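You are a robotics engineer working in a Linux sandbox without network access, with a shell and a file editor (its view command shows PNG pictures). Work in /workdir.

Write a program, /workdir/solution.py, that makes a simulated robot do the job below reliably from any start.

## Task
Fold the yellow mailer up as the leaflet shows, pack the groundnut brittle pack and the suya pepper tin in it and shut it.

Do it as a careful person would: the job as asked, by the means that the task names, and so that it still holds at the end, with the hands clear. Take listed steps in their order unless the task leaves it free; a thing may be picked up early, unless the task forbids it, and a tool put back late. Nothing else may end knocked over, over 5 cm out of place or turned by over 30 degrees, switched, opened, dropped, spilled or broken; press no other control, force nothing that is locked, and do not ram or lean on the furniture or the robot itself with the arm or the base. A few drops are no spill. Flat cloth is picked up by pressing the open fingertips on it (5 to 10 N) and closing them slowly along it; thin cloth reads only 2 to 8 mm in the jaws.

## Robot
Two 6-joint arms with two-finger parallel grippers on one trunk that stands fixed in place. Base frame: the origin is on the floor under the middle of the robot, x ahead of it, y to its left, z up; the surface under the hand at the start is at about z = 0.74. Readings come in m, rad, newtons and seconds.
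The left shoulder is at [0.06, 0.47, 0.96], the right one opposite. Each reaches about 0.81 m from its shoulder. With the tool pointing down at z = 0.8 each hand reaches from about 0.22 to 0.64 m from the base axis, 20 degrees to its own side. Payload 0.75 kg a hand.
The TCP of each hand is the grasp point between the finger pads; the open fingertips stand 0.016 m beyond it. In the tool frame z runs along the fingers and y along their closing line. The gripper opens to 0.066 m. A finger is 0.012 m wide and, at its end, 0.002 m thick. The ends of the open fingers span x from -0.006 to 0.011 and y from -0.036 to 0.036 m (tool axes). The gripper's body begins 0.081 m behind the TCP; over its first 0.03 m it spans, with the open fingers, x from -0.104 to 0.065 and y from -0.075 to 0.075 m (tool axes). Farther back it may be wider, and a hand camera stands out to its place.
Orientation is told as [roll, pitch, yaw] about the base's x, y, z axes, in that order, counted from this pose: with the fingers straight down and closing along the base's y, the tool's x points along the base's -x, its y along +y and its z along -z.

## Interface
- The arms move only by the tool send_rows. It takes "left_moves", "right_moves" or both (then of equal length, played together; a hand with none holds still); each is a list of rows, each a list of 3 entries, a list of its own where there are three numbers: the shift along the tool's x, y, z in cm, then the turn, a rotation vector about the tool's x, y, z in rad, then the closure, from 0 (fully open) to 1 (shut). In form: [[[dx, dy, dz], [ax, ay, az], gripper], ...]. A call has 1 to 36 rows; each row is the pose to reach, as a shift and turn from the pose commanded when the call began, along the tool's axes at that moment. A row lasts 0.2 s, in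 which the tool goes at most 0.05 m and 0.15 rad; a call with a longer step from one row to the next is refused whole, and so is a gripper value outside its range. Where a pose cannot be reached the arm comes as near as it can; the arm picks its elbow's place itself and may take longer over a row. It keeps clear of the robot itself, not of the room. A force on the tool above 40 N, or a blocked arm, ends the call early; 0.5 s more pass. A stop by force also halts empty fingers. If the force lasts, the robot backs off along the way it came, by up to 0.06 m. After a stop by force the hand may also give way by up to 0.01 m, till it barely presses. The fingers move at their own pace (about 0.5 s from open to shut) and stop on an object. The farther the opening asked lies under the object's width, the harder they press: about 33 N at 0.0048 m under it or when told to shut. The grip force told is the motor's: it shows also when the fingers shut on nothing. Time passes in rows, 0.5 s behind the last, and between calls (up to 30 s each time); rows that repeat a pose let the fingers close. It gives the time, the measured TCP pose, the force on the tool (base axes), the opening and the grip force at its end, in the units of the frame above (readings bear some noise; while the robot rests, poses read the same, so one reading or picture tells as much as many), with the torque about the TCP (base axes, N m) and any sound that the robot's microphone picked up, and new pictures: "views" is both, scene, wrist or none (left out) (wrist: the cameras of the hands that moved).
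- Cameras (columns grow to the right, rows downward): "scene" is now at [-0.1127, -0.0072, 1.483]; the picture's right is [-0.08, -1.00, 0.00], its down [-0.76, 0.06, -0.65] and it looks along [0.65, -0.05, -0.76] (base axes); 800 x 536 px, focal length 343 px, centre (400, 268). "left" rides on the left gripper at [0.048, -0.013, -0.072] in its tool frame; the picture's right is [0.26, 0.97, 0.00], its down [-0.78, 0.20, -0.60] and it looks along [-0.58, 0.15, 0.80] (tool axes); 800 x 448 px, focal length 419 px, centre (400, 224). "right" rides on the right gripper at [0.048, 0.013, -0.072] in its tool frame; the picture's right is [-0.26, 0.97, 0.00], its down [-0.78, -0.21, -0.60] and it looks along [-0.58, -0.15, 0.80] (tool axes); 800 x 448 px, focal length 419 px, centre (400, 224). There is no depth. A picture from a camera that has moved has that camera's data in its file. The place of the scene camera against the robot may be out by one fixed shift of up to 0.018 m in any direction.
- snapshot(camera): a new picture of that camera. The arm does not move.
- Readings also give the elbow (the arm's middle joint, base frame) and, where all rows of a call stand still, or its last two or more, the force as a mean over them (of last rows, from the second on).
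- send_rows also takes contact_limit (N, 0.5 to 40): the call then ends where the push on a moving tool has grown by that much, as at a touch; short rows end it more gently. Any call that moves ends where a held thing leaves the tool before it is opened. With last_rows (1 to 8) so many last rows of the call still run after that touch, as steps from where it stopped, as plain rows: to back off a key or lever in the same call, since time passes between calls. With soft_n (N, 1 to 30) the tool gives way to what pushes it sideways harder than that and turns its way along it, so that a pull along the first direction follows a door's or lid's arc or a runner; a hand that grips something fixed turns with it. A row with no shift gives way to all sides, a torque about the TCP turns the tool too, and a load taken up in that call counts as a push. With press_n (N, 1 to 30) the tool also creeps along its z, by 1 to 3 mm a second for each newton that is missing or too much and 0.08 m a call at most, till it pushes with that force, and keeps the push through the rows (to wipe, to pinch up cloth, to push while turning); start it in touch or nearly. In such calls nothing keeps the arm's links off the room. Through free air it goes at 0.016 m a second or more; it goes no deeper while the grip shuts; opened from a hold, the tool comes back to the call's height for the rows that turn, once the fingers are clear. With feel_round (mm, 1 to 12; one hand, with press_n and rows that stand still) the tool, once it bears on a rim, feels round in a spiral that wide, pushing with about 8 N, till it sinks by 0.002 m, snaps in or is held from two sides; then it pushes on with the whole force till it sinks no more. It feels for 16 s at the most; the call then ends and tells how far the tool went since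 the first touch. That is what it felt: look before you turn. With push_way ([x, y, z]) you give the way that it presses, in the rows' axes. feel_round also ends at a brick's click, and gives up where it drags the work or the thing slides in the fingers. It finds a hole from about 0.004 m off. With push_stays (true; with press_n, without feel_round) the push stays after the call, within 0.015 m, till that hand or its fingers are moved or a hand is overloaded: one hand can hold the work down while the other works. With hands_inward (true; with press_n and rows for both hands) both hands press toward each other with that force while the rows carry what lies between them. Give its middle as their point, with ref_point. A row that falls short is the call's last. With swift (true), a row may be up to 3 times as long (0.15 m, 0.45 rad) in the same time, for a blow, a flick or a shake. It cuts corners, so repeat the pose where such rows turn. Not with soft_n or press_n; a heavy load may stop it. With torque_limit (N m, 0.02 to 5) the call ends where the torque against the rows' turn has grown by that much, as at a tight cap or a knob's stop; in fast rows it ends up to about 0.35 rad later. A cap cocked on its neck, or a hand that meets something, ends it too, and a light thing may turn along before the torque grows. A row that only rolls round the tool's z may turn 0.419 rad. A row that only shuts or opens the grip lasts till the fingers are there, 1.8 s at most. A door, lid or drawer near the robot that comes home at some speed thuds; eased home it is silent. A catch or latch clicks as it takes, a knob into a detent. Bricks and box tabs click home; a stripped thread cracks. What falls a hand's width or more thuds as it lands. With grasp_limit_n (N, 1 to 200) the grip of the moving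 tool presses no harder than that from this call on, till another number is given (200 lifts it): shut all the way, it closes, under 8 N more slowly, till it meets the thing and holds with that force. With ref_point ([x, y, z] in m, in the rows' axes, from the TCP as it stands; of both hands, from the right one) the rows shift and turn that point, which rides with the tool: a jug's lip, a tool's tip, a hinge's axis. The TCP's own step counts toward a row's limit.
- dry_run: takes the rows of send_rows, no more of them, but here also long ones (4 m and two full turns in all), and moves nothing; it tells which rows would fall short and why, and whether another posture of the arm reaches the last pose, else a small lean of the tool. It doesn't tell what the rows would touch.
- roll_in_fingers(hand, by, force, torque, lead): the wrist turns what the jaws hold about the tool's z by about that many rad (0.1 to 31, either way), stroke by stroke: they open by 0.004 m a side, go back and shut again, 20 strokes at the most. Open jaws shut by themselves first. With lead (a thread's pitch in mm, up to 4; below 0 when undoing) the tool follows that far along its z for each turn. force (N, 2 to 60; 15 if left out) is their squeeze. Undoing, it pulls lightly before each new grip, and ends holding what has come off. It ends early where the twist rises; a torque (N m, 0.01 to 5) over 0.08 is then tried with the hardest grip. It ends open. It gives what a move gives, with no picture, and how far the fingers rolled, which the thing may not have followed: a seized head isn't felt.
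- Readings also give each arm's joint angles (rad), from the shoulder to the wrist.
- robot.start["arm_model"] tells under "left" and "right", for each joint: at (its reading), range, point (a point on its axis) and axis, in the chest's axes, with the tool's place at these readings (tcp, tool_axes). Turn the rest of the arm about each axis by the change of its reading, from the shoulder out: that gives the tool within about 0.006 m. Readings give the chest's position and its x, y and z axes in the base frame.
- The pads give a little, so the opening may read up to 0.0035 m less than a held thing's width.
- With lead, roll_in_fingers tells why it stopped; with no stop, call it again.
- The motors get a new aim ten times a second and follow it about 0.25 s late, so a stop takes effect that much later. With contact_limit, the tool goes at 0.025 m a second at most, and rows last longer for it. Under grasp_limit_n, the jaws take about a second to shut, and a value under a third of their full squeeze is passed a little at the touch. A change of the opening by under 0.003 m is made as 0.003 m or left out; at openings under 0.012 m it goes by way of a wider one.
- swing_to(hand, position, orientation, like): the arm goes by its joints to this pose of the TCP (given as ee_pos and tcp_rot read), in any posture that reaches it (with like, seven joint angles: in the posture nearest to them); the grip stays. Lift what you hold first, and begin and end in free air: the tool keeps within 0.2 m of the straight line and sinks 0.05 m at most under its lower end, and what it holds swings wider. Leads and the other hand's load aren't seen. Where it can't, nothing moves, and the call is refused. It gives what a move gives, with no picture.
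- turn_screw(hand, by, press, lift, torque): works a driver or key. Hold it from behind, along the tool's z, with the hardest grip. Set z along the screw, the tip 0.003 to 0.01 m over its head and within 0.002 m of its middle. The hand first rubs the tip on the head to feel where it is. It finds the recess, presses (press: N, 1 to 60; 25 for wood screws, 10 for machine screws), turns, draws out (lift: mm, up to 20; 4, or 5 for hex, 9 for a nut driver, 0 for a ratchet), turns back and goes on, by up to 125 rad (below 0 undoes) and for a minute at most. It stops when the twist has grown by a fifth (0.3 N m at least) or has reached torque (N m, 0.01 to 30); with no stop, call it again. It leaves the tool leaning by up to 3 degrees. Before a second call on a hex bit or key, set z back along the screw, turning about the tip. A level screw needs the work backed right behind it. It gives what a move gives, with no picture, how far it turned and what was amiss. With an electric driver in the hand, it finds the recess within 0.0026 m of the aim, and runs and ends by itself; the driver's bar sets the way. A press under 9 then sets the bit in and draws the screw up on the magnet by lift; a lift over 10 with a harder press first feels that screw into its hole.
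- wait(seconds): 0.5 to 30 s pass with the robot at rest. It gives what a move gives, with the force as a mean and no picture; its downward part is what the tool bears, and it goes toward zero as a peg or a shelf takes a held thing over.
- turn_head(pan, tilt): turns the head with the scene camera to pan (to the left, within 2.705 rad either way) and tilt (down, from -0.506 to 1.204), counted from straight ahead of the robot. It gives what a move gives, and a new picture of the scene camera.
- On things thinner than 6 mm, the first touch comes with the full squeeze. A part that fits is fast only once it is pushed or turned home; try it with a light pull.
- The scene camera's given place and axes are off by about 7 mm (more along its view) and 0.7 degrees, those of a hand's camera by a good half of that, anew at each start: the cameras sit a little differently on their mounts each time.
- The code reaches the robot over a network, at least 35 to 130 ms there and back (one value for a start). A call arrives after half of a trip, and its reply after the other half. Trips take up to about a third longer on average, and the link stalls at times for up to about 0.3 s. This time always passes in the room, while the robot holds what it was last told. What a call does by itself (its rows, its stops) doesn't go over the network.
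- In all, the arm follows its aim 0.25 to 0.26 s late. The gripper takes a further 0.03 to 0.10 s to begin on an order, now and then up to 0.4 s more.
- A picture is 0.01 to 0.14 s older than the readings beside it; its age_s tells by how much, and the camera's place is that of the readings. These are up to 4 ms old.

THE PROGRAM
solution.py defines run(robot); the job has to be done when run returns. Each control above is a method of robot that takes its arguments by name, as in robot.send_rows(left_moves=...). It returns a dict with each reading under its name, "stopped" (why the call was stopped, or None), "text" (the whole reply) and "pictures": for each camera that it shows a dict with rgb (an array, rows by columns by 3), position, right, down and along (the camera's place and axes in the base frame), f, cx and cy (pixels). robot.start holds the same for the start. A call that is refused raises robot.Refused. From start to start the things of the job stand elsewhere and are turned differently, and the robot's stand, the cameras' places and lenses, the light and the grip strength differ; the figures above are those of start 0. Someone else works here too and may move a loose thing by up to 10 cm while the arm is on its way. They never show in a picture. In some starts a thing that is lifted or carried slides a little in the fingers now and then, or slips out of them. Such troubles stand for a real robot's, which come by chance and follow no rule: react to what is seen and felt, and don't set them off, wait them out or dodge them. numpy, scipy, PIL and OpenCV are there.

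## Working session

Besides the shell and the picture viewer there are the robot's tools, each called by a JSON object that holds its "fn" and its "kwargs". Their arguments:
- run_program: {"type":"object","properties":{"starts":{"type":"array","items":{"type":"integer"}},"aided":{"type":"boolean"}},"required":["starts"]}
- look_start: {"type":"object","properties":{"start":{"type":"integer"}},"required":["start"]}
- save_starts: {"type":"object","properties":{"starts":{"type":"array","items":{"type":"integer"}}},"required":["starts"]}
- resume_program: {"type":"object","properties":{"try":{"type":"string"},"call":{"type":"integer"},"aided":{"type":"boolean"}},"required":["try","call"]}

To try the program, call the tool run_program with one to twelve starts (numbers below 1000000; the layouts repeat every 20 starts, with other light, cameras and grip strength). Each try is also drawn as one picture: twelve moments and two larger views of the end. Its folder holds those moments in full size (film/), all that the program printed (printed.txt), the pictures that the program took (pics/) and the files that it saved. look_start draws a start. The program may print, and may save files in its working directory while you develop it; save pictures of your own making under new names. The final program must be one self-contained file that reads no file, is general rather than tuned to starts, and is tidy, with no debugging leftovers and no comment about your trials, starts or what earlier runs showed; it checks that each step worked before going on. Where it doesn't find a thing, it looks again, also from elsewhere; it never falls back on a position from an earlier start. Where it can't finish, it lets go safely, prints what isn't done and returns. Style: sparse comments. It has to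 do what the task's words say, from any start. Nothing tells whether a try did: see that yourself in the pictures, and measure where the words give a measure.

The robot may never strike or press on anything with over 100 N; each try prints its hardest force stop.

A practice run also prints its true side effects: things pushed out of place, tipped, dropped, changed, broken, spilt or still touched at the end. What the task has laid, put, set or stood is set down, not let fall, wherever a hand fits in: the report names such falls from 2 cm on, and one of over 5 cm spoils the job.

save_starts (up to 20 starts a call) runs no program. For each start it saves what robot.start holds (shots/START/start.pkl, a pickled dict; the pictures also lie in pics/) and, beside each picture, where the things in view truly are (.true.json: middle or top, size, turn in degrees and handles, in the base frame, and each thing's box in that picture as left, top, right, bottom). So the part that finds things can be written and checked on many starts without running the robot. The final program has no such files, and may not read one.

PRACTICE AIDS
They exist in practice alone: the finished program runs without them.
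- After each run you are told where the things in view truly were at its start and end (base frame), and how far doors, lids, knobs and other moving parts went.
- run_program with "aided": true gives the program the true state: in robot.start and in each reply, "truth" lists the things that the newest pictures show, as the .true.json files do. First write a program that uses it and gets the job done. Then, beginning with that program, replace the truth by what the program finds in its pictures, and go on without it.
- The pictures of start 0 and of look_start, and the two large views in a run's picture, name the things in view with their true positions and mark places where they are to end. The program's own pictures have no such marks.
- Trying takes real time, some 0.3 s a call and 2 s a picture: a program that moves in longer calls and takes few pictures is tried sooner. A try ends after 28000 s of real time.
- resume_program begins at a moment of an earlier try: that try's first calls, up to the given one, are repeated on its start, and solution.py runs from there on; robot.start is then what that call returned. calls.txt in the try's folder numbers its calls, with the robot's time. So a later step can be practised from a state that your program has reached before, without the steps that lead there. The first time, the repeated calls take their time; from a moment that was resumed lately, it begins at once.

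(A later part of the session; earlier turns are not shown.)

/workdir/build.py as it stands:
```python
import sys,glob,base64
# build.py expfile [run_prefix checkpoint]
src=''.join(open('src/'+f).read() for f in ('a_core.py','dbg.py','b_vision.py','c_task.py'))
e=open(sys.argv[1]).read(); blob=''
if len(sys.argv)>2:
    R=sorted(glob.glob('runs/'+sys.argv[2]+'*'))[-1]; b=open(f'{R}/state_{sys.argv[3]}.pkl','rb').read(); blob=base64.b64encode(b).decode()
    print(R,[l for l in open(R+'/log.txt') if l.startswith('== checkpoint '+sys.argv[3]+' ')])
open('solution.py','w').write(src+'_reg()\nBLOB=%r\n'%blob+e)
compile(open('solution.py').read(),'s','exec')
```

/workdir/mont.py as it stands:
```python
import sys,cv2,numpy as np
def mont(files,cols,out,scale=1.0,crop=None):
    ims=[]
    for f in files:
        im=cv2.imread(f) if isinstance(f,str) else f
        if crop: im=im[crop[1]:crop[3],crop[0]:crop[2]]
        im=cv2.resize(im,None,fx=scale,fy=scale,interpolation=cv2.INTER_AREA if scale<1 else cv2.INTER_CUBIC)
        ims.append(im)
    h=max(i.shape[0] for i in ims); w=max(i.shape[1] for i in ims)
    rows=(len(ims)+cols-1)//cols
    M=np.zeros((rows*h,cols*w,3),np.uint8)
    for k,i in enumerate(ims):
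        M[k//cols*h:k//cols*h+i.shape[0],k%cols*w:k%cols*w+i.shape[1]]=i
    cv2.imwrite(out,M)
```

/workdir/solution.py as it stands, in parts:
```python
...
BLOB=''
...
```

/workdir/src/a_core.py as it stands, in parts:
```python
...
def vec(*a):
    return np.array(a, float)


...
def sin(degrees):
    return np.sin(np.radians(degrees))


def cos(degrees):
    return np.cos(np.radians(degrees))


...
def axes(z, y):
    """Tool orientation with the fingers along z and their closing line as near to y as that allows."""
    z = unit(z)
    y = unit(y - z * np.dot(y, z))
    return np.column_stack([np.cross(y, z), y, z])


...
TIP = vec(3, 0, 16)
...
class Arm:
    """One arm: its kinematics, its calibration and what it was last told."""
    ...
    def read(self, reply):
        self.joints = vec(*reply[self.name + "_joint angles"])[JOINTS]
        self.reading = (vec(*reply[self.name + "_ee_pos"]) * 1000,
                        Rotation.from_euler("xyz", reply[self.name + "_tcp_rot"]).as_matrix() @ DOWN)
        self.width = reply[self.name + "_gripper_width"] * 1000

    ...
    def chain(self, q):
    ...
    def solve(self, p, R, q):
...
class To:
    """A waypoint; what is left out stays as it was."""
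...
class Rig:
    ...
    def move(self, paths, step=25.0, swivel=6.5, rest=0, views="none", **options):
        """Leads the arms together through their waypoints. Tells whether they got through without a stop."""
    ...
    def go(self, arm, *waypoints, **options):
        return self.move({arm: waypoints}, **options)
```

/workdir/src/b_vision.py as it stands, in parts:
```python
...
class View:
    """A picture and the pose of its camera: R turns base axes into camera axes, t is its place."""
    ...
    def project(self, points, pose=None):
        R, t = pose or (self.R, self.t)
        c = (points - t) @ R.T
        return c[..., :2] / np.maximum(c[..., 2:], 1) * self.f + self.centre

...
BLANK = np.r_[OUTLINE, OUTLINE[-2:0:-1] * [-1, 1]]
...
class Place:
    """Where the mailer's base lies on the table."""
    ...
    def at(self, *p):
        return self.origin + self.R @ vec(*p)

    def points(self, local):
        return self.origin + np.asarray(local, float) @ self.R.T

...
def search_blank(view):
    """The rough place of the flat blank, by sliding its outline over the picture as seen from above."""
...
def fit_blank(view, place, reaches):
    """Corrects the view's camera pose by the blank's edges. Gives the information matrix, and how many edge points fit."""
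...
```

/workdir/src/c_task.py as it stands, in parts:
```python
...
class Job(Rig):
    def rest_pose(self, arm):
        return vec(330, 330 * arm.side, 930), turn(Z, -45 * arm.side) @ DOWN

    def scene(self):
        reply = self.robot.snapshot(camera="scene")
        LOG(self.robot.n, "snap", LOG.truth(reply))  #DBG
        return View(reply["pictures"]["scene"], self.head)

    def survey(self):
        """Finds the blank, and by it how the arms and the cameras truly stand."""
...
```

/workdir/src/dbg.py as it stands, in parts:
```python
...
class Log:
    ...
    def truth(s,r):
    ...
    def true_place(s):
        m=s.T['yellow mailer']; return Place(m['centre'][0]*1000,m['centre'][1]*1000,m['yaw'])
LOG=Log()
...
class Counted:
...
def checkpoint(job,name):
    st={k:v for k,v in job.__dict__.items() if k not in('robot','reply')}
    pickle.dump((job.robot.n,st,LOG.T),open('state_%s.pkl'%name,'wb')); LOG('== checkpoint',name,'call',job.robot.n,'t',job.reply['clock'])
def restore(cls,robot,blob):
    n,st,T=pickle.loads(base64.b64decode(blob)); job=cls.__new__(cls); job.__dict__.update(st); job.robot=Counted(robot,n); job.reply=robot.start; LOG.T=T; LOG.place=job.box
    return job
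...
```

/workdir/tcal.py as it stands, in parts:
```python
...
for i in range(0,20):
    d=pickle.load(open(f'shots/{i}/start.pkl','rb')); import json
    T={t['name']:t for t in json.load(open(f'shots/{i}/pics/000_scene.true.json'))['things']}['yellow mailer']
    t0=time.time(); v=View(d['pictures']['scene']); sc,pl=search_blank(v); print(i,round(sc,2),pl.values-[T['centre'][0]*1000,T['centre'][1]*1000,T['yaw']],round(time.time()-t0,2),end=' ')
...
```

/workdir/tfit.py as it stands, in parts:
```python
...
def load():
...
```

```bash
cd /workdir
cat > t1.py <<'E'
exec(''.join(open('src/'+f).read() for f in ('a_core.py','dbg.py','b_vision.py')))
d0=pickle.load(open('shots/2/start.pkl','rb')); a=Arm('right',d0)
np.set_printoptions(precision=2,suppress=True,linewidth=200)
for d,qm,told,q,lean,off,r in pickle.load(open('runs/009_start2/st.pkl','rb')):
    if r['stopped'] or 'out of reach' in r['text']: continue
    qc=a.solve(told[0],told[1],qm); p,R,P,Xs=a.chain(qm); J=np.r_[np.cross(Xs,p-P).T/1000,Xs.T]
    w=np.r_[r['right_wrist_force'],r['right_ft_torque']]
    print(d,'tau',J.T@w,'err mrad',(qm-qc)*1000,'vs des',(qm+off-q)*1000,lean)
print(r['text'])
E
python3 t1.py
```

```text
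(0, 0, -4) tau [-0.22 -3.34  4.65 -0.1   3.35 -0.07] err mrad [ -4.6  -13.17  12.69   0.72  19.71 -11.3 ] vs des [ -2.6  -14.82   0.67   3.74  16.16  -8.3 ] [ 1.  1. -1.  1. -1.  1.]
(0, 0, 0) tau [-0.17  1.57  1.2  -0.    0.32  0.03] err mrad [-4.6  17.27  7.27  2.25 -3.75 -2.63] vs des [-2.6  -4.05 -3.64  4.04 -0.3   0.37] [ 1.   -1.   -0.85  0.59  1.    1.  ]
(0, 0, 3) tau [-0.28  1.77  1.13 -0.08  0.03 -0.01] err mrad [-4.6  18.32  4.49  3.35 -7.63 -2.87] vs des [-2.6  -3.   -5.82  4.26 -4.17  0.13] [ 1.   -1.   -0.76  0.3   1.    1.  ]
(0, 0, -4) tau [ 0.33 -1.45  3.77 -0.66  0.91  0.04] err mrad [  0.89 -29.33  14.87 -24.55  -0.51  17.6 ] vs des [ -1.11 -29.91   5.01 -20.76   3.98  14.6 ] [-1.  1. -1.  1.  1. -1.]
(0, 0, 0) tau [-0.2   0.72 -0.73  0.19 -0.45  0.06] err mrad [-3.31 -2.23  3.54 -3.59 -0.63 -1.37] vs des [ -5.15 -19.35   1.11  -5.71   3.84   1.63] [-0.93 -1.   -0.05 -1.    1.    1.  ]
(0, 0, 3) tau [-0.49  0.65 -1.09  0.22 -0.69  0.05] err mrad [ -3.65  -0.59  -2.48 -28.83  -1.22  22.8 ] vs des [ -5.22 -17.71  -0.12 -30.91   3.24  25.8 ] [-0.78 -1.    0.56 -1.    1.    1.  ]
clock: 97.8
left_ee_pos: [0.3305, 0.3279, 0.9501]
left_tcp_rot: [-0.023, -0.005, -0.833]
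left_wrist_force: [0.2, 0.0, -0.3]
left_mean force: [0.31, 0.09, -0.21]
left_ft_torque: [-0.03, -0.02, 0.0]
left_gripper_width: 0.066
left_gripper_force: 0.1
left_joint angles: [0.469, -0.101, 0.0, 2.065, 0.024, 1.182, -0.374]
left_elbow: [0.086, 0.457, 1.264]
right_ee_pos: [0.2517, -0.3055, 0.7607]
right_tcp_rot: [-0.065, -0.449, 1.749]
right_wrist_force: [3.5, 0.7, -5.6]
right_mean force: [2.87, 1.2, -5.06]
right_ft_torque: [0.01, 0.02, -0.05]
right_gripper_width: 0.0
right_gripper_force: 0.1
right_joint angles: [0.375, 0.278, 0.0, 2.63, 1.412, 0.429, -2.721]
right_elbow: [0.1899, -0.4189, 1.232]
right joints allow a turn about the tool's z of: [3.84, -0.349]
chest position: [0.0, -0.0, 0.9602]
chest axes: [[1.0, 0.0, 0.0], [0.0, 1.0, 0.0], [0.0, 0.0, 1.0]]
head pan, tilt: [0.002, 0.949]
stops so far: 29, the hardest at 66 N
```

```bash
cd /workdir && sed -i 's/^STIFFNESS = .*/STIFFNESS = vec(120, 150, 450, 40, 120, 15)/' src/a_core.py && cat > lib.py <<'E'
def start(robot):
    if BLOB: return restore(Job,robot,BLOB)
    j=Job(Counted(robot)); LOG.truth(robot.start)
    j.survey(); LOG.place=j.box; LOG('true',LOG.true_place().values)
    j.move({a:[To(*j.rest_pose(a))] for a in j.arms})
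    j.err=j.box.values-LOG.true_place().values
    checkpoint(j,'cal'); return j
def resync(j):
    j.scene(); j.box=Place(*(LOG.true_place().values+j.__dict__.get('err',vec(1,2.9,0)))); LOG.place=j.box
def O(j,z,y): return j.box.R@axes(vec(*z),vec(*y))
def T(s): LOG.tag=s
def hold(j,a,x,y,R,f=6):
    a.point=TIP
    T('over'); j.go(a,To(j.box.at(x,y,90),R,1.),To(j.box.at(x,y,12)))
    T('hold'); j.go(a,To(j.box.at(x,y,4.5)),To(load=-f*Z),step=4,rest=1)
E
cat > e2.py <<'E'
def run(robot):
    j=start(robot); b=j.box; L,R=j.arms
    hold(j,L,-20,20,O(j,(sin(25),0,-cos(25)),(0,1,0)))
    a=R; a.point=vec(3,-33,16); Rt=O(j,(-sin(10),0,-cos(10)),(-1,0,0))
    y=86; h=95; Ln=53.8
    T('pre'); j.go(a,To(b.at(h+Ln+8,y,60),Rt,0.),To(b.at(h+Ln+8,y,8)))
    T('dn'); j.go(a,To(b.at(h+Ln+8,y,0.3)),step=3,rest=1)
    T('in'); j.go(a,To(b.at(h+Ln,y,0.5)),To(load=-3*b.R@X),step=3,rest=1,views='wrist')
    P=lambda th,r:b.at(h+r*cos(th)+1.5*sin(th),y,1.5+r*sin(th)-1.5*cos(th))
    T('lift'); j.go(a,*[To(P(t,Ln),load=-3*b.R@vec(cos(t),0,sin(t))) for t in (5,10,15,20,25,30)],step=4,rest=1,views='wrist')
    T('45'); j.go(a,To(P(40,Ln-5),load=0*Z),To(P(45,Ln-10)),step=4,rest=1,views='wrist')
    last=45
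    for top in (70,90,110,130,150,170):
        T('back'); j.go(a,*[To(P(t,40)) for t in np.arange(last,5,-15)],To(b.at(h+40,y,4)),step=8,rest=1,views='wrist')
        T('to%d'%top); j.go(a,*[To(P(t,40)) for t in list(np.arange(10,top,15))+[top]],step=8,rest=1,views='wrist'); last=top
    T('back'); j.go(a,*[To(P(t,40)) for t in np.arange(last,5,-15)],To(b.at(h+40,y,4)),step=8,rest=1,views='wrist')
    robot.wait(seconds=20); j.scene()
E
sed -i "s/^e=open(sys.argv\[1\]).read()/e=open('lib.py').read()+open(sys.argv[1]).read()/" build.py; python3 build.py e2.py 009 cal
```

```text
runs/009_start2 ['== checkpoint cal call 11 t 38.2\n']
```

{"fn": "resume_program", "kwargs": {"try": "runs/009_start2", "call": 11, "aided": true}}

```text
start 2: the program ran to its end; ended at 127 s after 22 calls; force stops 0; side effects: parcel is still touched; parcel right back ear is still touched; picture: runs/010_start2/film.png
truly, at the start (base frame, m): yellow mailer middle [0.314, -0.02, 0.741], turned -76.0 degrees; groundnut brittle pack middle [0.414, -0.39, 0.749], turned -125.0 degrees; yellow mailer inside top [0.318, -0.019, 0.743], turned -76.0 degrees; suya pepper tin middle [0.368, 0.26, 0.749], turned 120.0 degrees; yellow mailer left back ear middle [0.372, 0.12, 0.741], turned to 0.0 degrees (shut 90.0, open 0.0); yellow mailer left outer wall middle [0.282, 0.107, 0.741], turned to -0.0 degrees (shut 90.0, open 0.0); yellow mailer left wall top middle [0.273, 0.142, 0.741], turned to 0.0 degrees (shut 90.0, open 0.0); yellow mailer back wall middle [0.403, 0.003, 0.741], turned to -0.0 degrees (shut 90.0, open 0.0); yellow mailer left inner wall middle [0.265, 0.176, 0.741], turned to 0.0 degrees (shut 90.0, open 0.0); yellow mailer left lid wing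 middle [0.463, 0.133, 0.741], turned to 0.0 degrees (shut 90.0, open 0.0); yellow mailer left front ear middle [0.197, 0.076, 0.741], turned to -0.0 degrees (shut 90.0, open 0.0); yellow mailer lid middle [0.49, 0.025, 0.741], turned to -0.0 degrees (shut 90.0, open 0.0); yellow mailer front wall middle [0.226, -0.042, 0.741], turned to 0.0 degrees (shut 90.0, open 0.0); yellow mailer right outer wall middle [0.347, -0.147, 0.741], turned to -0.0 degrees (shut 90.0, open 0.0); yellow mailer right wall top middle [0.355, -0.181, 0.741], turned to 0.0 degrees (shut 90.0, open 0.0); yellow mailer right front ear middle [0.257, -0.159, 0.741], turned to -0.0 degrees (shut 90.0, open 0.0)
truly, at the end (base frame, m): yellow mailer middle [0.316, -0.023, 0.741], turned -76.0 degrees; groundnut brittle pack middle [0.414, -0.39, 0.749], turned -125.0 degrees; yellow mailer inside top [0.32, -0.022, 0.743], turned -76.0 degrees; suya pepper tin middle [0.368, 0.26, 0.749], turned 120.0 degrees; yellow mailer right back ear middle [0.433, -0.118, 0.741], turned to -0.0 degrees (shut 90.0, open 0.0); yellow mailer back wall middle [0.405, 0.0, 0.741], turned to 0.0 degrees (shut 90.0, open 0.0); yellow mailer right outer wall middle [0.348, -0.15, 0.741], turned to 0.0 degrees (shut 90.0, open 0.0); yellow mailer right lid wing middle [0.52, -0.085, 0.742], turned to 0.0 degrees (shut 90.0, open 0.0); yellow mailer left outer wall middle [0.284, 0.104, 0.742], turned to 0.0 degrees (shut 90.0, open 0.0); yellow mailer right wall top middle [0.357, -0.184, 0.741], turned to -0.0 degrees (shut 90.0, open 0.0); yellow mailer front wall middle [0.228, -0.045, 0.741], turned to 0.0 degrees (shut 90.0, open 0.0); yellow mailer left back ear middle [0.374, 0.117, 0.742], turned to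 0.0 degrees (shut 90.0, open 0.0); yellow mailer right inner wall middle [0.366, -0.219, 0.741], turned to 0.0 degrees (shut 90.0, open 0.0); yellow mailer left wall top middle [0.275, 0.139, 0.742], turned to -0.0 degrees (shut 90.0, open 0.0); yellow mailer lid middle [0.492, 0.022, 0.741], turned to -0.0 degrees (shut 90.0, open 0.0); yellow mailer left front ear middle [0.199, 0.073, 0.741], turned to 0.0 degrees (shut 90.0, open 0.0)
truly, parts that move: yellow mailer left back ear turns from 90 (shut) to 0 (open) degrees: 0 at the start, 0 to 0 on the way, 0 at the end; yellow mailer left outer wall turns from 90 (shut) to 0 (open) degrees: -0 at the start, -0 to -0 on the way, 0 at the end; yellow mailer left wall top turns from 90 (shut) to 0 (open) degrees: 0 at the start, 0 to 0 on the way, -0 at the end; yellow mailer back wall turns from 90 (shut) to 0 (open) degrees: -0 at the start, -0 to -0 on the way, 0 at the end; yellow mailer left inner wall turns from 90 (shut) to 0 (open) degrees: 0 at the start, 0 to 0 on the way, -0 at the end; yellow mailer left lid wing turns from 90 (shut) to 0 (open) degrees: 0 at the start, 0 to 0 on the way, 0 at the end; yellow mailer left front ear turns from 90 (shut) to 0 (open) degrees: -0 at the start, -0 to -0 on the way, 0 at the end; yellow mailer lid turns from 90 (shut) to 0 (open) degrees: -0 at the start, -0 to -0 on the way, -0 at the end
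```

```bash
cd /workdir && cat > lg <<'E'
#!/bin/bash
R=$(ls -d /workdir/runs/* | tail -1); [ -n "$1" ] && R=$(ls -d /workdir/runs/$1* | tail -1)
grep -v '^left [0-9]\|^right [0-9]' $R/log.txt | cut -c1-${2:-230}; grep -i -A12 traceback $R/printed.txt
E
chmod +x lg; ./lg
```

```text
12 over |L p(-22 19 10) e(-2 -1 -2) F(1 0 3) w0   # M(314 -20 741)y-76 t0 
13 hold |L p(-20 19 4) e(0 -1 -1) F(-10 -3 17) w0   # M(316 -22 741)y-76 t0 
14 pre |R p(156 87 10) e(-1 1 2) F(-1 1 3) w66   
15 dn |R p(157 86 1) e(0 -0 1) F(-0 2 2) w66   
16 in |R p(150 87 1) e(1 1 0) F(7 -8 1) w66   
17 lift |R p(137 84 26) e(-6 -2 -1) F(-0 -0 -5) w66   # M(316 -22 741)y-76 t0 rbe=1 
18 45 |R p(128 87 32) e(1 1 0) F(5 -8 0) w66   
19 back |R p(133 85 4) e(-2 -1 -0) F(-1 1 4) w66   
20 to70 |R p(111 88 42) e(1 2 3) F(5 -8 1) w66   
21 back |R p(134 85 5) e(-1 -1 1) F(-1 0 4) w66   
22 to90 |R p(97 86 42) e(1 0 1) F(6 -9 1) w66   
23 back |R p(135 86 4) e(-0 -0 -0) F(-1 1 2) w66   
24 to110 |R p(84 86 40) e(2 0 0) F(6 -9 1) w66   
25 back |R p(133 86 4) e(-2 0 -0) F(-0 2 3) w66   # M(316 -22 741)y-76 t0 
26 to130 |R p(70 86 34) e(-1 0 1) F(6 -10 1) w66   
27 back |R p(135 84 2) e(-0 -2 -2) F(-1 -0 4) w66   
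28 to150 |R p(61 87 23) e(0 1 1) F(7 -9 2) w66   
29 back |R p(135 85 4) e(-0 -1 -0) F(-1 2 3) w66   
30 to170 |R p(57 86 9) e(1 0 -1) F(6 -8 2) w66   # M(316 -23 741)y-76 t0 
31 back |R p(134 84 4) e(-1 -2 -0) F(0 1 4) w66   
32 snap 
```

```bash
cd /workdir && ls runs/010_start2/pics | head -20 | tr '\n' ' '; python3 - <<'E'
import glob,cv2
from mont import mont
fs=sorted(glob.glob('runs/010_start2/pics/*_right.png'))
print(fs)
mont([f for f in fs][:4],2,'m1.png',1)
E
```

```text
024_right.json 024_right.png 026_right.json 026_right.png 027_right.json 027_right.png 029_right.json 029_right.png 030_right.json 030_right.png 031_right.json 031_right.png 033_right.json 033_right.png 034_right.json 034_right.png 036_right.json 036_right.png 037_right.json 037_right.png ['runs/010_start2/pics/024_right.png', 'runs/010_start2/pics/026_right.png', 'runs/010_start2/pics/027_right.png', 'runs/010_start2/pics/029_right.png', 'runs/010_start2/pics/030_right.png', 'runs/010_start2/pics/031_right.png', 'runs/010_start2/pics/033_right.png', 'runs/010_start2/pics/034_right.png', 'runs/010_start2/pics/036_right.png', 'runs/010_start2/pics/037_right.png', 'runs/010_start2/pics/039_right.png', 'runs/010_start2/pics/040_right.png', 'runs/010_start2/pics/042_right.png', 'runs/010_start2/pics/043_right.png', 'runs/010_start2/pics/045_right.png', 'runs/010_start2/pics/047_right.png']
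```

View /workdir/m1.png

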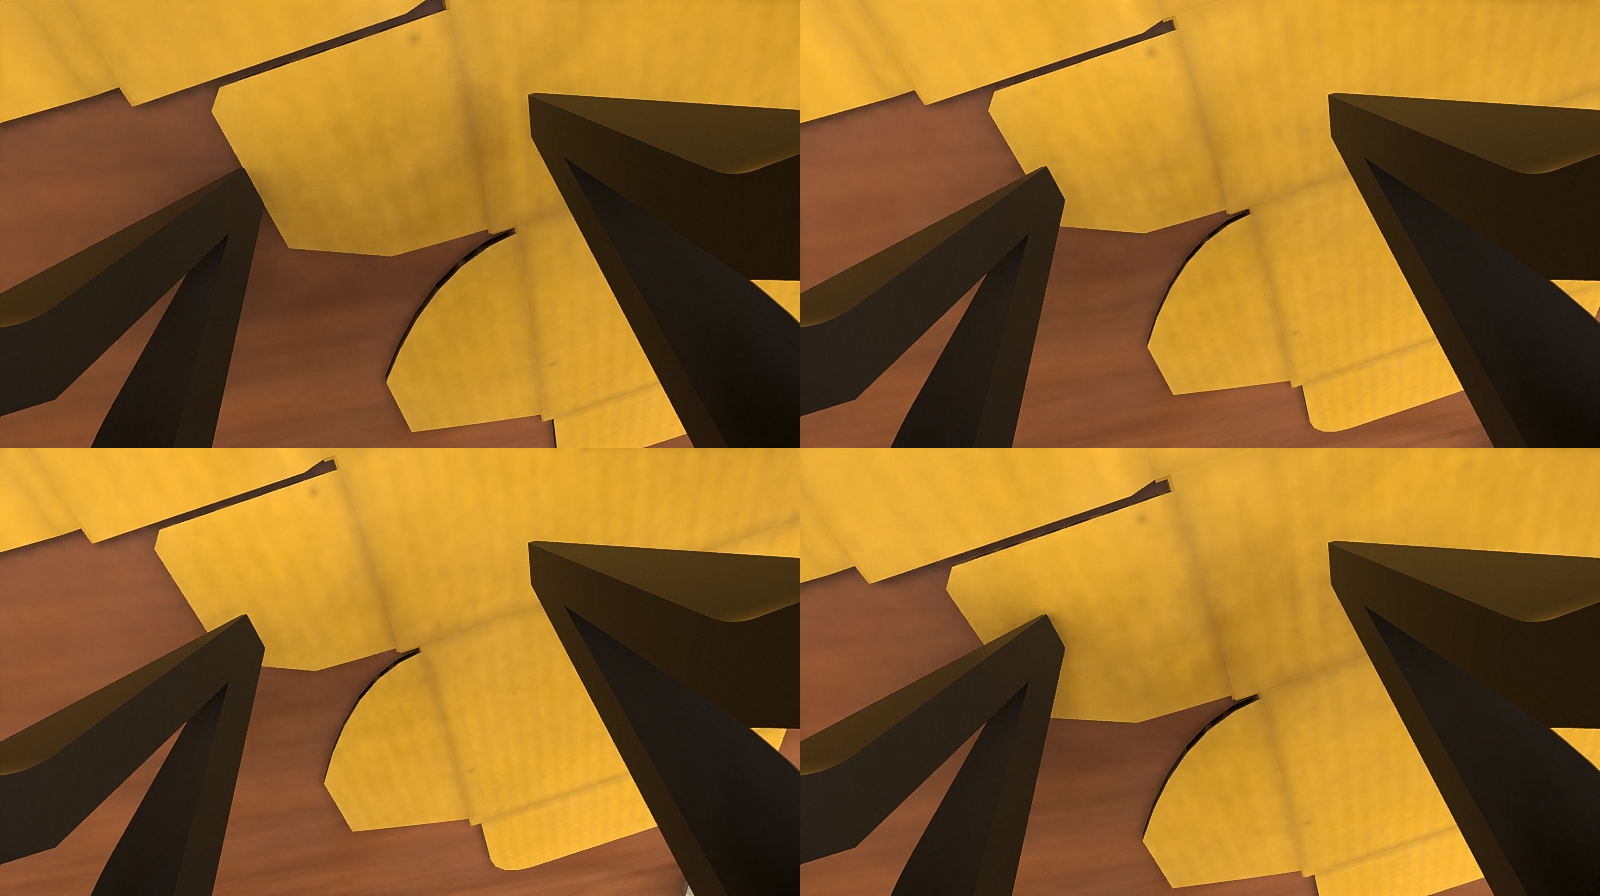

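```bash
cd /workdir && cat > e2.py <<'E'
def run(robot):
    j=start(robot); b=j.box; L,R=j.arms
    hold(j,L,-20,20,O(j,(sin(25),0,-cos(25)),(0,1,0)))
    resync(j); b=j.box
    a=R; a.point=vec(3,-33,16); Rt=O(j,(-sin(10),0,-cos(10)),(-1,0,0))
    y=86; h=95; Ln=53.8
    T('pre'); j.go(a,To(b.at(h+Ln+8,y,60),Rt,0.),To(b.at(h+Ln+8,y,8)))
    T('dn'); j.go(a,To(b.at(h+Ln+8,y,-0.5)),step=3,rest=1)
    T('in'); j.go(a,To(b.at(h+Ln,y,0)),To(load=-8*b.R@X),step=3,rest=1,views='wrist')
    P=lambda th,r:b.at(h+r*cos(th)+1.5*sin(th),y,1.5+r*sin(th)-1.5*cos(th))
    for t in (5,10,17,25,32):
        T('lift%d'%t); j.go(a,To(P(t,Ln),load=-8*b.R@vec(cos(t),0,sin(t))),step=3,rest=1,views='wrist')
    T('45'); j.go(a,To(P(40,Ln-5),load=0*Z),To(P(45,Ln-10)),step=4,rest=1,views='wrist')
    if LOG.T['yellow mailer right back ear']['now']<20: return
    last=45
    for top in (70,90,110,130,150,170):
        T('back'); j.go(a,*[To(P(t,40)) for t in np.arange(last,5,-15)],To(b.at(h+40,y,4)),step=8,rest=1,views='wrist')
        T('to%d'%top); j.go(a,*[To(P(t,40)) for t in list(np.arange(10,top,15))+[top]],step=8,rest=1,views='wrist'); last=top
    T('back'); j.go(a,*[To(P(t,40)) for t in np.arange(last,5,-15)],To(b.at(h+40,y,4)),step=8,rest=1,views='wrist')
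    robot.wait(seconds=20); j.scene()
E
python3 build.py e2.py 009 cal; cat > sh.py <<'E'
import sys,glob,os
from mont import *
# sh.py run|last cols scale kind[:i,j,k | :a-b]   (indices into the list of that kind's pictures)
R=sys.argv[1]
R=sorted(glob.glob('runs/*'))[-1] if R=='last' else sorted(glob.glob('runs/'+R+'*'))[-1]
cols=int(sys.argv[2]); sc=float(sys.argv[3])
if os.path.exists('m1.png'): os.remove('m1.png')
N={'r':'right','l':'left','s':'scene','a':'*'}; fs=[]
for i in sys.argv[4:]:
    al=[f for f in sorted(glob.glob(f'{R}/pics/*_{N[i[0]]}.png')) if '/000_' not in f]
    fs+=al if len(i)==1 else sum([eval('al[%s]'%k) if ':' in k else [al[int(k)]] for k in i[1:].split(',')],[])
ims=[]
for f in fs:
    im=cv2.imread(f)
    if 'scene' in f: im=cv2.resize(im[150:374,200:600],None,fx=2,fy=2,interpolation=cv2.INTER_CUBIC)
    cv2.putText(im,os.path.basename(f)[:5],(5,30),0,1,(255,255,255),2); ims.append(im)
mont(ims,cols,'m1.png',sc)
E
```

```text
runs/009_start2 ['== checkpoint cal call 11 t 38.2\n']
```

{"fn": "resume_program", "kwargs": {"try": "runs/009_start2", "call": 11, "aided": true}}

```text
start 2: the program ran to its end; ended at 61 s after 12 calls; force stops 0; side effects: parcel is still touched; picture: runs/011_start2/film.png
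truly, at the start (base frame, m): yellow mailer middle [0.314, -0.02, 0.741], turned -76.0 degrees; groundnut brittle pack middle [0.414, -0.39, 0.749], turned -125.0 degrees; yellow mailer inside top [0.318, -0.019, 0.743], turned -76.0 degrees; suya pepper tin middle [0.368, 0.26, 0.749], turned 120.0 degrees; yellow mailer left back ear middle [0.372, 0.12, 0.741], turned to 0.0 degrees (shut 90.0, open 0.0); yellow mailer left outer wall middle [0.282, 0.107, 0.741], turned to -0.0 degrees (shut 90.0, open 0.0); yellow mailer left wall top middle [0.273, 0.142, 0.741], turned to 0.0 degrees (shut 90.0, open 0.0); yellow mailer back wall middle [0.403, 0.003, 0.741], turned to -0.0 degrees (shut 90.0, open 0.0); yellow mailer left inner wall middle [0.265, 0.176, 0.741], turned to 0.0 degrees (shut 90.0, open 0.0); yellow mailer left lid wing middle [0.463, 0.133, 0.741], turned to 0.0 degrees (shut 90.0, open 0.0); yellow mailer left front ear middle [0.197, 0.076, 0.741], turned to -0.0 degrees (shut 90.0, open 0.0); yellow mailer lid middle [0.49, 0.025, 0.741], turned to -0.0 degrees (shut 90.0, open 0.0); yellow mailer front wall middle [0.226, -0.042, 0.741], turned to 0.0 degrees (shut 90.0, open 0.0); yellow mailer right outer wall middle [0.347, -0.147, 0.741], turned to -0.0 degrees (shut 90.0, open 0.0); yellow mailer right wall top middle [0.355, -0.181, 0.741], turned to 0.0 degrees (shut 90.0, open 0.0); yellow mailer right front ear middle [0.257, -0.159, 0.741], turned to -0.0 degrees (shut 90.0, open 0.0)
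truly, at the end (base frame, m): yellow mailer middle [0.316, -0.021, 0.741], turned -75.0 degrees; groundnut brittle pack middle [0.414, -0.39, 0.749], turned -125.0 degrees; yellow mailer inside top [0.32, -0.02, 0.743], turned -75.0 degrees; suya pepper tin middle [0.368, 0.26, 0.749], turned 120.0 degrees; yellow mailer right back ear middle [0.434, -0.115, 0.742], turned to 0.0 degrees (shut 90.0, open 0.0); yellow mailer back wall middle [0.405, 0.002, 0.741], turned to 0.0 degrees (shut 90.0, open 0.0); yellow mailer right outer wall middle [0.35, -0.148, 0.741], turned to -0.0 degrees (shut 90.0, open 0.0); yellow mailer left outer wall middle [0.282, 0.105, 0.742], turned to 0.0 degrees (shut 90.0, open 0.0); yellow mailer right lid wing middle [0.521, -0.082, 0.742], turned to 0.0 degrees (shut 90.0, open 0.0); yellow mailer front wall middle [0.228, -0.045, 0.742], turned to 0.0 degrees (shut 90.0, open 0.0); yellow mailer left back ear middle [0.372, 0.119, 0.742], turned to 0.0 degrees (shut 90.0, open 0.0); yellow mailer right wall top middle [0.359, -0.182, 0.741], turned to 0.0 degrees (shut 90.0, open 0.0); yellow mailer left wall top middle [0.273, 0.14, 0.742], turned to -0.0 degrees (shut 90.0, open 0.0); yellow mailer right inner wall middle [0.368, -0.217, 0.742], turned to -0.0 degrees (shut 90.0, open 0.0); yellow mailer left front ear middle [0.198, 0.073, 0.742], turned to 0.0 degrees (shut 90.0, open 0.0); yellow mailer lid middle [0.491, 0.026, 0.741], turned to -0.0 degrees (shut 90.0, open 0.0)
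truly, parts that move: yellow mailer left back ear turns from 90 (shut) to 0 (open) degrees: 0 at the start, 0 to 0 on the way, 0 at the end; yellow mailer left outer wall turns from 90 (shut) to 0 (open) degrees: -0 at the start, -0 to -0 on the way, 0 at the end; yellow mailer left wall top turns from 90 (shut) to 0 (open) degrees: 0 at the start, 0 to 0 on the way, -0 at the end; yellow mailer back wall turns from 90 (shut) to 0 (open) degrees: -0 at the start, -0 to -0 on the way, 0 at the end; yellow mailer left inner wall turns from 90 (shut) to 0 (open) degrees: 0 at the start, 0 to 0 on the way, -0 at the end; yellow mailer left lid wing turns from 90 (shut) to 0 (open) degrees: 0 at the start, 0 to 0 on the way, 0 at the end; yellow mailer left front ear turns from 90 (shut) to 0 (open) degrees: -0 at the start, -0 to -0 on the way, 0 at the end; yellow mailer lid turns from 90 (shut) to 0 (open) degrees: -0 at the start, -0 to -0 on the way, -0 at the end
```

```bash
cd /workdir && ./lg; python3 sh.py last 3 0.6 r:6
```

```text
12 over |L p(-21 19 11) e(-1 -1 -1) F(2 0 3) w0   # M(314 -20 741)y-76 t0 
13 hold |L p(-20 19 4) e(-0 -1 -1) F(-11 -3 18) w0   # M(315 -21 741)y-76 t0 
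14 snap 
15 pre |R p(157 86 9) e(0 0 1) F(-1 1 3) w66   
16 dn |R p(158 85 -1) e(1 -1 -0) F(1 1 5) w66   
17 in |R p(148 87 1) e(-1 1 1) F(7 -4 2) w66   
18 lift5 |R p(147 89 8) e(-2 3 3) F(3 7 -4) w66   # M(316 -21 741)y-75 t0 rbe=7 
19 lift10 |R p(146 90 10) e(-2 4 1) F(2 7 -5) w66   # M(316 -21 741)y-75 t0 rbe=10 
20 lift17 |R p(127 77 15) e(-20 -9 -0) F(-0 -0 -4) w66   # M(316 -21 741)y-75 t0 
21 lift25 |R p(126 78 20) e(-18 -8 -3) F(-0 0 -6) w66   
22 lift32 |R p(126 78 25) e(-15 -8 -4) F(-1 3 -4) w66   
23 45 |R p(128 87 31) e(1 1 -0) F(5 -9 1) w66   
```

View /workdir/m1.png

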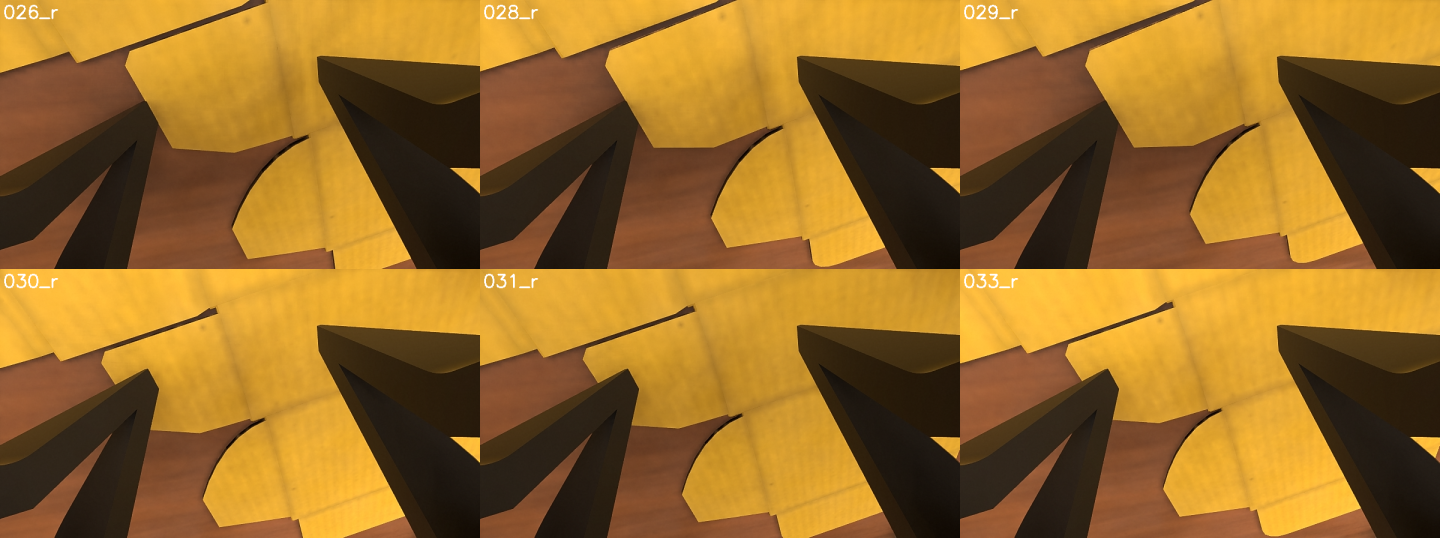

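```bash
cd /workdir && cat > e2.py <<'E'
def now(n): return LOG.T['yellow mailer '+n]['now']
def run(robot):
    j=start(robot); b=j.box; L,R=j.arms
    hold(j,L,-20,20,O(j,(sin(25),0,-cos(25)),(0,1,0)))
    a=R; a.point=vec(3,-33,16)
    y=86; h=95; Ln=53.8
    P=lambda th,r:b.at(h+r*cos(th)+1.5*sin(th),y,1.5+r*sin(th)-1.5*cos(th))
    for tilt,F,st in ((10,8,12),(5,8,12),(5,12,12),(20,8,12),(5,5,12),(5,12,24)):
        resync(j); b=j.box; Rt=O(j,(-sin(tilt),0,-cos(tilt)),(-1,0,0)); LOG('---',tilt,F,st)
        T('pre'); j.go(a,To(b.at(h+Ln+8,y,60),Rt,0.,0*Z),To(b.at(h+Ln+8,y,8)))
        T('dn'); j.go(a,To(b.at(h+Ln+8,y,0)),To(load=-2*Z),step=3,rest=1)
        T('in'); j.go(a,To(b.at(h+Ln,y,0)),To(load=-F*b.R@X-1*Z),step=4,rest=1)
        T('lift'); j.go(a,*[To(P(t,Ln),load=-F*b.R@vec(cos(t),0,sin(t))) for t in (8,16,24,32,40,48)],step=st,views='wrist')
        if now('right back ear')>20: break
    else: return
    T('ease'); j.go(a,To(load=0*Z),To(P(48,Ln+10)),step=8,views='wrist')
    T('out'); j.go(a,To(b.at(h+Ln+8,y,30)),To(b.at(h+Ln+8,y,2)),step=8,views='wrist')
    if now('right back ear')<6: return
    T('under'); j.go(a,To(b.at(h+40,y,2)),step=8,views='wrist')
    for top in (70,90,110,130,150,170):
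        T('to%d'%top); j.go(a,*[To(P(t,40)) for t in list(np.arange(10,top,15))+[top]],step=8,rest=1,views='wrist'); last=top
        T('back'); j.go(a,*[To(P(t,40)) for t in np.arange(last,5,-15)],To(b.at(h+45,y,3)),step=8,rest=1,views='wrist')
    robot.wait(seconds=20); j.scene()
E
python3 build.py e2.py 009 cal
```

```text
runs/009_start2 ['== checkpoint cal call 11 t 38.2\n']
```

{"fn": "resume_program", "kwargs": {"try": "runs/009_start2", "call": 11, "aided": true}}

```text
start 2: the program ran to its end; ended at 127 s after 24 calls; force stops 0; side effects: parcel is still touched; picture: runs/012_start2/film.png
truly, at the start (base frame, m): yellow mailer middle [0.314, -0.02, 0.741], turned -76.0 degrees; groundnut brittle pack middle [0.414, -0.39, 0.749], turned -125.0 degrees; yellow mailer inside top [0.318, -0.019, 0.743], turned -76.0 degrees; suya pepper tin middle [0.368, 0.26, 0.749], turned 120.0 degrees; yellow mailer left back ear middle [0.372, 0.12, 0.741], turned to 0.0 degrees (shut 90.0, open 0.0); yellow mailer left outer wall middle [0.282, 0.107, 0.741], turned to -0.0 degrees (shut 90.0, open 0.0); yellow mailer left wall top middle [0.273, 0.142, 0.741], turned to 0.0 degrees (shut 90.0, open 0.0); yellow mailer back wall middle [0.403, 0.003, 0.741], turned to -0.0 degrees (shut 90.0, open 0.0); yellow mailer left inner wall middle [0.265, 0.176, 0.741], turned to 0.0 degrees (shut 90.0, open 0.0); yellow mailer left lid wing middle [0.463, 0.133, 0.741], turned to 0.0 degrees (shut 90.0, open 0.0); yellow mailer left front ear middle [0.197, 0.076, 0.741], turned to -0.0 degrees (shut 90.0, open 0.0); yellow mailer lid middle [0.49, 0.025, 0.741], turned to -0.0 degrees (shut 90.0, open 0.0); yellow mailer front wall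 middle [0.226, -0.042, 0.741], turned to 0.0 degrees (shut 90.0, open 0.0); yellow mailer right outer wall middle [0.347, -0.147, 0.741], turned to -0.0 degrees (shut 90.0, open 0.0); yellow mailer right wall top middle [0.355, -0.181, 0.741], turned to 0.0 degrees (shut 90.0, open 0.0); yellow mailer right front ear middle [0.257, -0.159, 0.741], turned to -0.0 degrees (shut 90.0, open 0.0)
truly, at the end (base frame, m): yellow mailer middle [0.316, -0.022, 0.741], turned -76.0 degrees; groundnut brittle pack middle [0.414, -0.39, 0.749], turned -125.0 degrees; yellow mailer inside top [0.32, -0.021, 0.743], turned -76.0 degrees; suya pepper tin middle [0.368, 0.26, 0.749], turned 120.0 degrees; yellow mailer right back ear middle [0.427, -0.093, 0.768], turned to 86.8 degrees (shut 90.0, open 0.0); yellow mailer back wall middle [0.405, 0.0, 0.741], turned to 0.0 degrees (shut 90.0, open 0.0); yellow mailer right outer wall middle [0.349, -0.149, 0.741], turned to 0.0 degrees (shut 90.0, open 0.0); yellow mailer right lid wing middle [0.52, -0.085, 0.742], turned to 0.0 degrees (shut 90.0, open 0.0); yellow mailer right wall top middle [0.357, -0.184, 0.741], turned to 0.0 degrees (shut 90.0, open 0.0); yellow mailer left outer wall middle [0.283, 0.105, 0.742], turned to 0.0 degrees (shut 90.0, open 0.0); yellow mailer front wall middle [0.228, -0.045, 0.742], turned to 0.0 degrees (shut 90.0, open 0.0); yellow mailer left back ear middle [0.373, 0.118, 0.742], turned to 0.0 degrees (shut 90.0, open 0.0); yellow mailer right inner wall middle [0.366, -0.218, 0.742], turned to -0.0 degrees (shut 90.0, open 0.0); yellow mailer left wall top middle [0.274, 0.139, 0.742], turned to -0.0 degrees (shut 90.0, open 0.0); yellow mailer left front ear middle [0.198, 0.073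, 0.742], turned to 0.0 degrees (shut 90.0, open 0.0); yellow mailer lid middle [0.492, 0.023, 0.741], turned to -0.0 degrees (shut 90.0, open 0.0)
truly, parts that move: yellow mailer left back ear turns from 90 (shut) to 0 (open) degrees: 0 at the start, 0 to 0 on the way, 0 at the end; yellow mailer left outer wall turns from 90 (shut) to 0 (open) degrees: -0 at the start, -0 to -0 on the way, 0 at the end; yellow mailer left wall top turns from 90 (shut) to 0 (open) degrees: 0 at the start, 0 to 0 on the way, -0 at the end; yellow mailer back wall turns from 90 (shut) to 0 (open) degrees: -0 at the start, -0 to -0 on the way, 0 at the end; yellow mailer left inner wall turns from 90 (shut) to 0 (open) degrees: 0 at the start, 0 to 0 on the way, -0 at the end; yellow mailer left lid wing turns from 90 (shut) to 0 (open) degrees: 0 at the start, 0 to 0 on the way, 0 at the end; yellow mailer left front ear turns from 90 (shut) to 0 (open) degrees: -0 at the start, -0 to -0 on the way, 0 at the end; yellow mailer lid turns from 90 (shut) to 0 (open) degrees: -0 at the start, -0 to -0 on the way, -0 at the end
```

```bash
cd /workdir && ./lg
```

```text
12 over |L p(-21 19 11) e(-1 -1 -1) F(2 0 3) w0   # M(314 -20 741)y-76 t0 
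13 hold |L p(-20 19 4) e(-0 -1 -1) F(-11 -3 18) w0   # M(315 -21 741)y-76 t0 
14 snap 
--- 10 8 12
15 pre |R p(157 86 9) e(0 0 1) F(-1 1 3) w66   
16 dn |R p(157 86 -1) e(1 -0 -1) F(-1 3 10) w66   
17 in |R p(148 86 -1) e(-1 0 -1) F(8 -6 3) w66   
18 lift |R p(137 86 33) e(5 -0 -7) F(5 -0 -2) w66   # M(315 -22 741)y-76 t0 rbe=37 
19 ease |R p(138 86 47) e(-0 0 -1) F(-6 9 -4) w66   # M(315 -22 741)y-76 t0 rbe=14 
20 out |R p(157 86 2) e(0 0 -0) F(-2 2 3) w66   
21 under |R p(143 89 1) e(8 3 -1) F(8 -10 3) w66   # M(316 -22 741)y-76 t0 rbe=15 
22 to70 |R p(112 87 40) e(2 1 2) F(5 -8 0) w66   # M(316 -22 741)y-76 t0 rbe=68 
23 back |R p(140 85 2) e(0 -1 -1) F(-2 3 2) w66   # M(316 -22 741)y-76 t0 rbe=33 
24 to90 |R p(101 88 42) e(5 2 0) F(7 -9 -0) w66   # M(316 -22 741)y-76 t0 rbe=82 
25 back |R p(140 85 3) e(0 -1 0) F(-1 1 2) w66   # M(316 -22 741)y-76 t0 rbe=40 
26 to110 |R p(86 89 40) e(3 3 1) F(6 -9 2) w66   # M(316 -22 741)y-76 t0 rbe=103 
27 back |R p(139 87 3) e(-1 1 0) F(-1 1 3) w66   # M(316 -22 741)y-76 t0 rbe=51 
28 to130 |R p(74 87 34) e(3 1 1) F(7 -8 2) w66   # M(316 -22 741)y-76 t0 rbe=123 
29 back |R p(139 85 3) e(-1 -1 -0) F(-2 2 2) w66   # M(316 -22 741)y-76 t0 rbe=62 
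30 to150 |R p(63 87 24) e(2 1 1) F(6 -9 3) w66   # M(316 -22 741)y-76 t0 rbe=145 
31 back |R p(140 85 3) e(0 -1 0) F(-1 3 3) w66   # M(316 -22 741)y-76 t0 rbe=75 
32 to170 |R p(56 87 11) e(0 1 2) F(7 -8 3) w66   # M(316 -22 741)y-76 t0 rbe=166 
33 back |R p(137 85 3) e(-3 -1 0) F(-1 2 3) w66   # M(316 -22 741)y-76 t0 rbe=86 
34 snap 
```

```bash
cd /workdir
python3 - <<'E'
import json,glob,numpy as np
for i in range(20):
    T={}
    for f in glob.glob(f'/workdir/shots/{i}/pics/*.true.json'):
        for t in json.load(open(f))['things']: T[t['name']]=t
    m=T['yellow mailer']; s='%2d M %4d %4d %4d |'%(i,m['centre'][0]*1000,m['centre'][1]*1000,m['yaw'])
    for k in ('suya pepper tin','groundnut brittle pack'):
        t=T.get(k); s+=' %4d %4d %4d |'%(t['centre'][0]*1000,t['centre'][1]*1000,t['yaw']) if t else ' ? |'
    t=T.get('leaflet')
    if t:
        a=np.radians(t['yaw']); u=np.array([np.cos(a),np.sin(a)]); v=np.array([-u[1],u[0]]); c=np.array(t['centre'][:2])
        s+=' leaf %s %s yaw %d corners %s'%(t['centre'][:2],t['size'],t['yaw'],[((c+sx*u*t['size'][0]/2-v*t['size'][1]/2)*1000).astype(int).tolist() for sx in (1,-1)])
    print(s,[k for k in T if 'mailer' not in k and k not in('leaflet','suya pepper tin','groundnut brittle pack')])
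E
```

```text
 0 M  380 -142  -28 |  564  239  -50 |  423 -402    6 | []
 1 M  319   87 -100 |  560  285    7 |  526 -193  -97 | []
 2 M  314  -20  -76 |  368  260  120 |  414 -390 -125 | []
 3 M  324  -98  -61 |  509  209  -52 |  546 -266   15 | []
 4 M  277   84 -101 |  473  272  -44 |  599 -177   88 | []
 5 M  396  -92 -130 |  417  206   48 |  464 -383   91 | []
 6 M  289    3  -95 |  467  274  111 |  474 -292   38 | []
 7 M  326   51  -53 |  467  340 -117 |  649 -106  170 | []
 8 M  382   54  -51 |  409  412  -42 |  612 -193  -64 | leaf [0.689, 0.47] [0.42, 0.193, 0.265] yaw -81 corners [[626, 247], [560, 662]] []
 9 M  362  117  -69 |  448  384   86 |  523 -172  175 | []
10 M  324 -113 -106 |  427  196  -99 |  439 -325  133 | []
11 M  318   75  -68 |  550  363   61 |  466 -151 -117 | []
12 M  306   16  -81 |  513  244   33 |  485 -273   -5 | []
13 M  322 -103  -76 |  473  302  154 |  568 -330 -158 | []
14 M  362 -155 -100 |  353  177  125 |  516 -397   80 | []
15 M  342  -41 -114 |  566   99 -145 |  462 -335  -27 | []
16 M  309   10  -66 |  512  336   81 |  477 -310    0 | []
17 M  357  -89 -101 |  383  213  -62 |  550 -298 -146 | []
18 M  350  -36 -120 |  486  234  -63 |  513 -316  -85 | []
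19 M  349 -115  -93 |  492  174  -12 |  602 -315  176 | []
```

```bash
cd /workdir && cat > t2.py <<'E'
exec(''.join(open('src/'+f).read() for f in ('a_core.py','dbg.py','b_vision.py')))
from mont import mont
ims=[]
for i in range(20):
    d=pickle.load(open(f'shots/{i}/start.pkl','rb')); v=View(d['pictures']['scene']); sc,pl=search_blank(v)
    import json
    m={t['name']:t for t in json.load(open(f'shots/{i}/pics/000_scene.true.json'))['things']}['yellow mailer']
    pl=Place(m['centre'][0]*1000,m['centre'][1]*1000,m['yaw']); fit_blank(v,pl,(20,14,9,6,4,3,2))
    c=3.; ys,xs=np.meshgrid(np.arange(600,-600,-c),np.arange(950,100,-c)); g=np.stack([xs,ys,xs*0+740],-1); u=v.project(g).astype(np.float32)
    im=cv2.remap(v.rgb[...,::-1].copy(),u[...,0],u[...,1],1)
    P=Place(375,0,-90).points(np.c_[BLANK,0*BLANK[:,0]]); cv2.polylines(im,[np.int32(np.c_[(600-P[:,1])/c,(950-P[:,0])/c])],True,(255,0,0),1)
    cv2.putText(im,str(i),(5,270),0,.8,(255,255,255),2); ims.append(im)
mont(ims,5,'m1.png',0.95)
E
python3 t2.py
```

```text
(no output)
```

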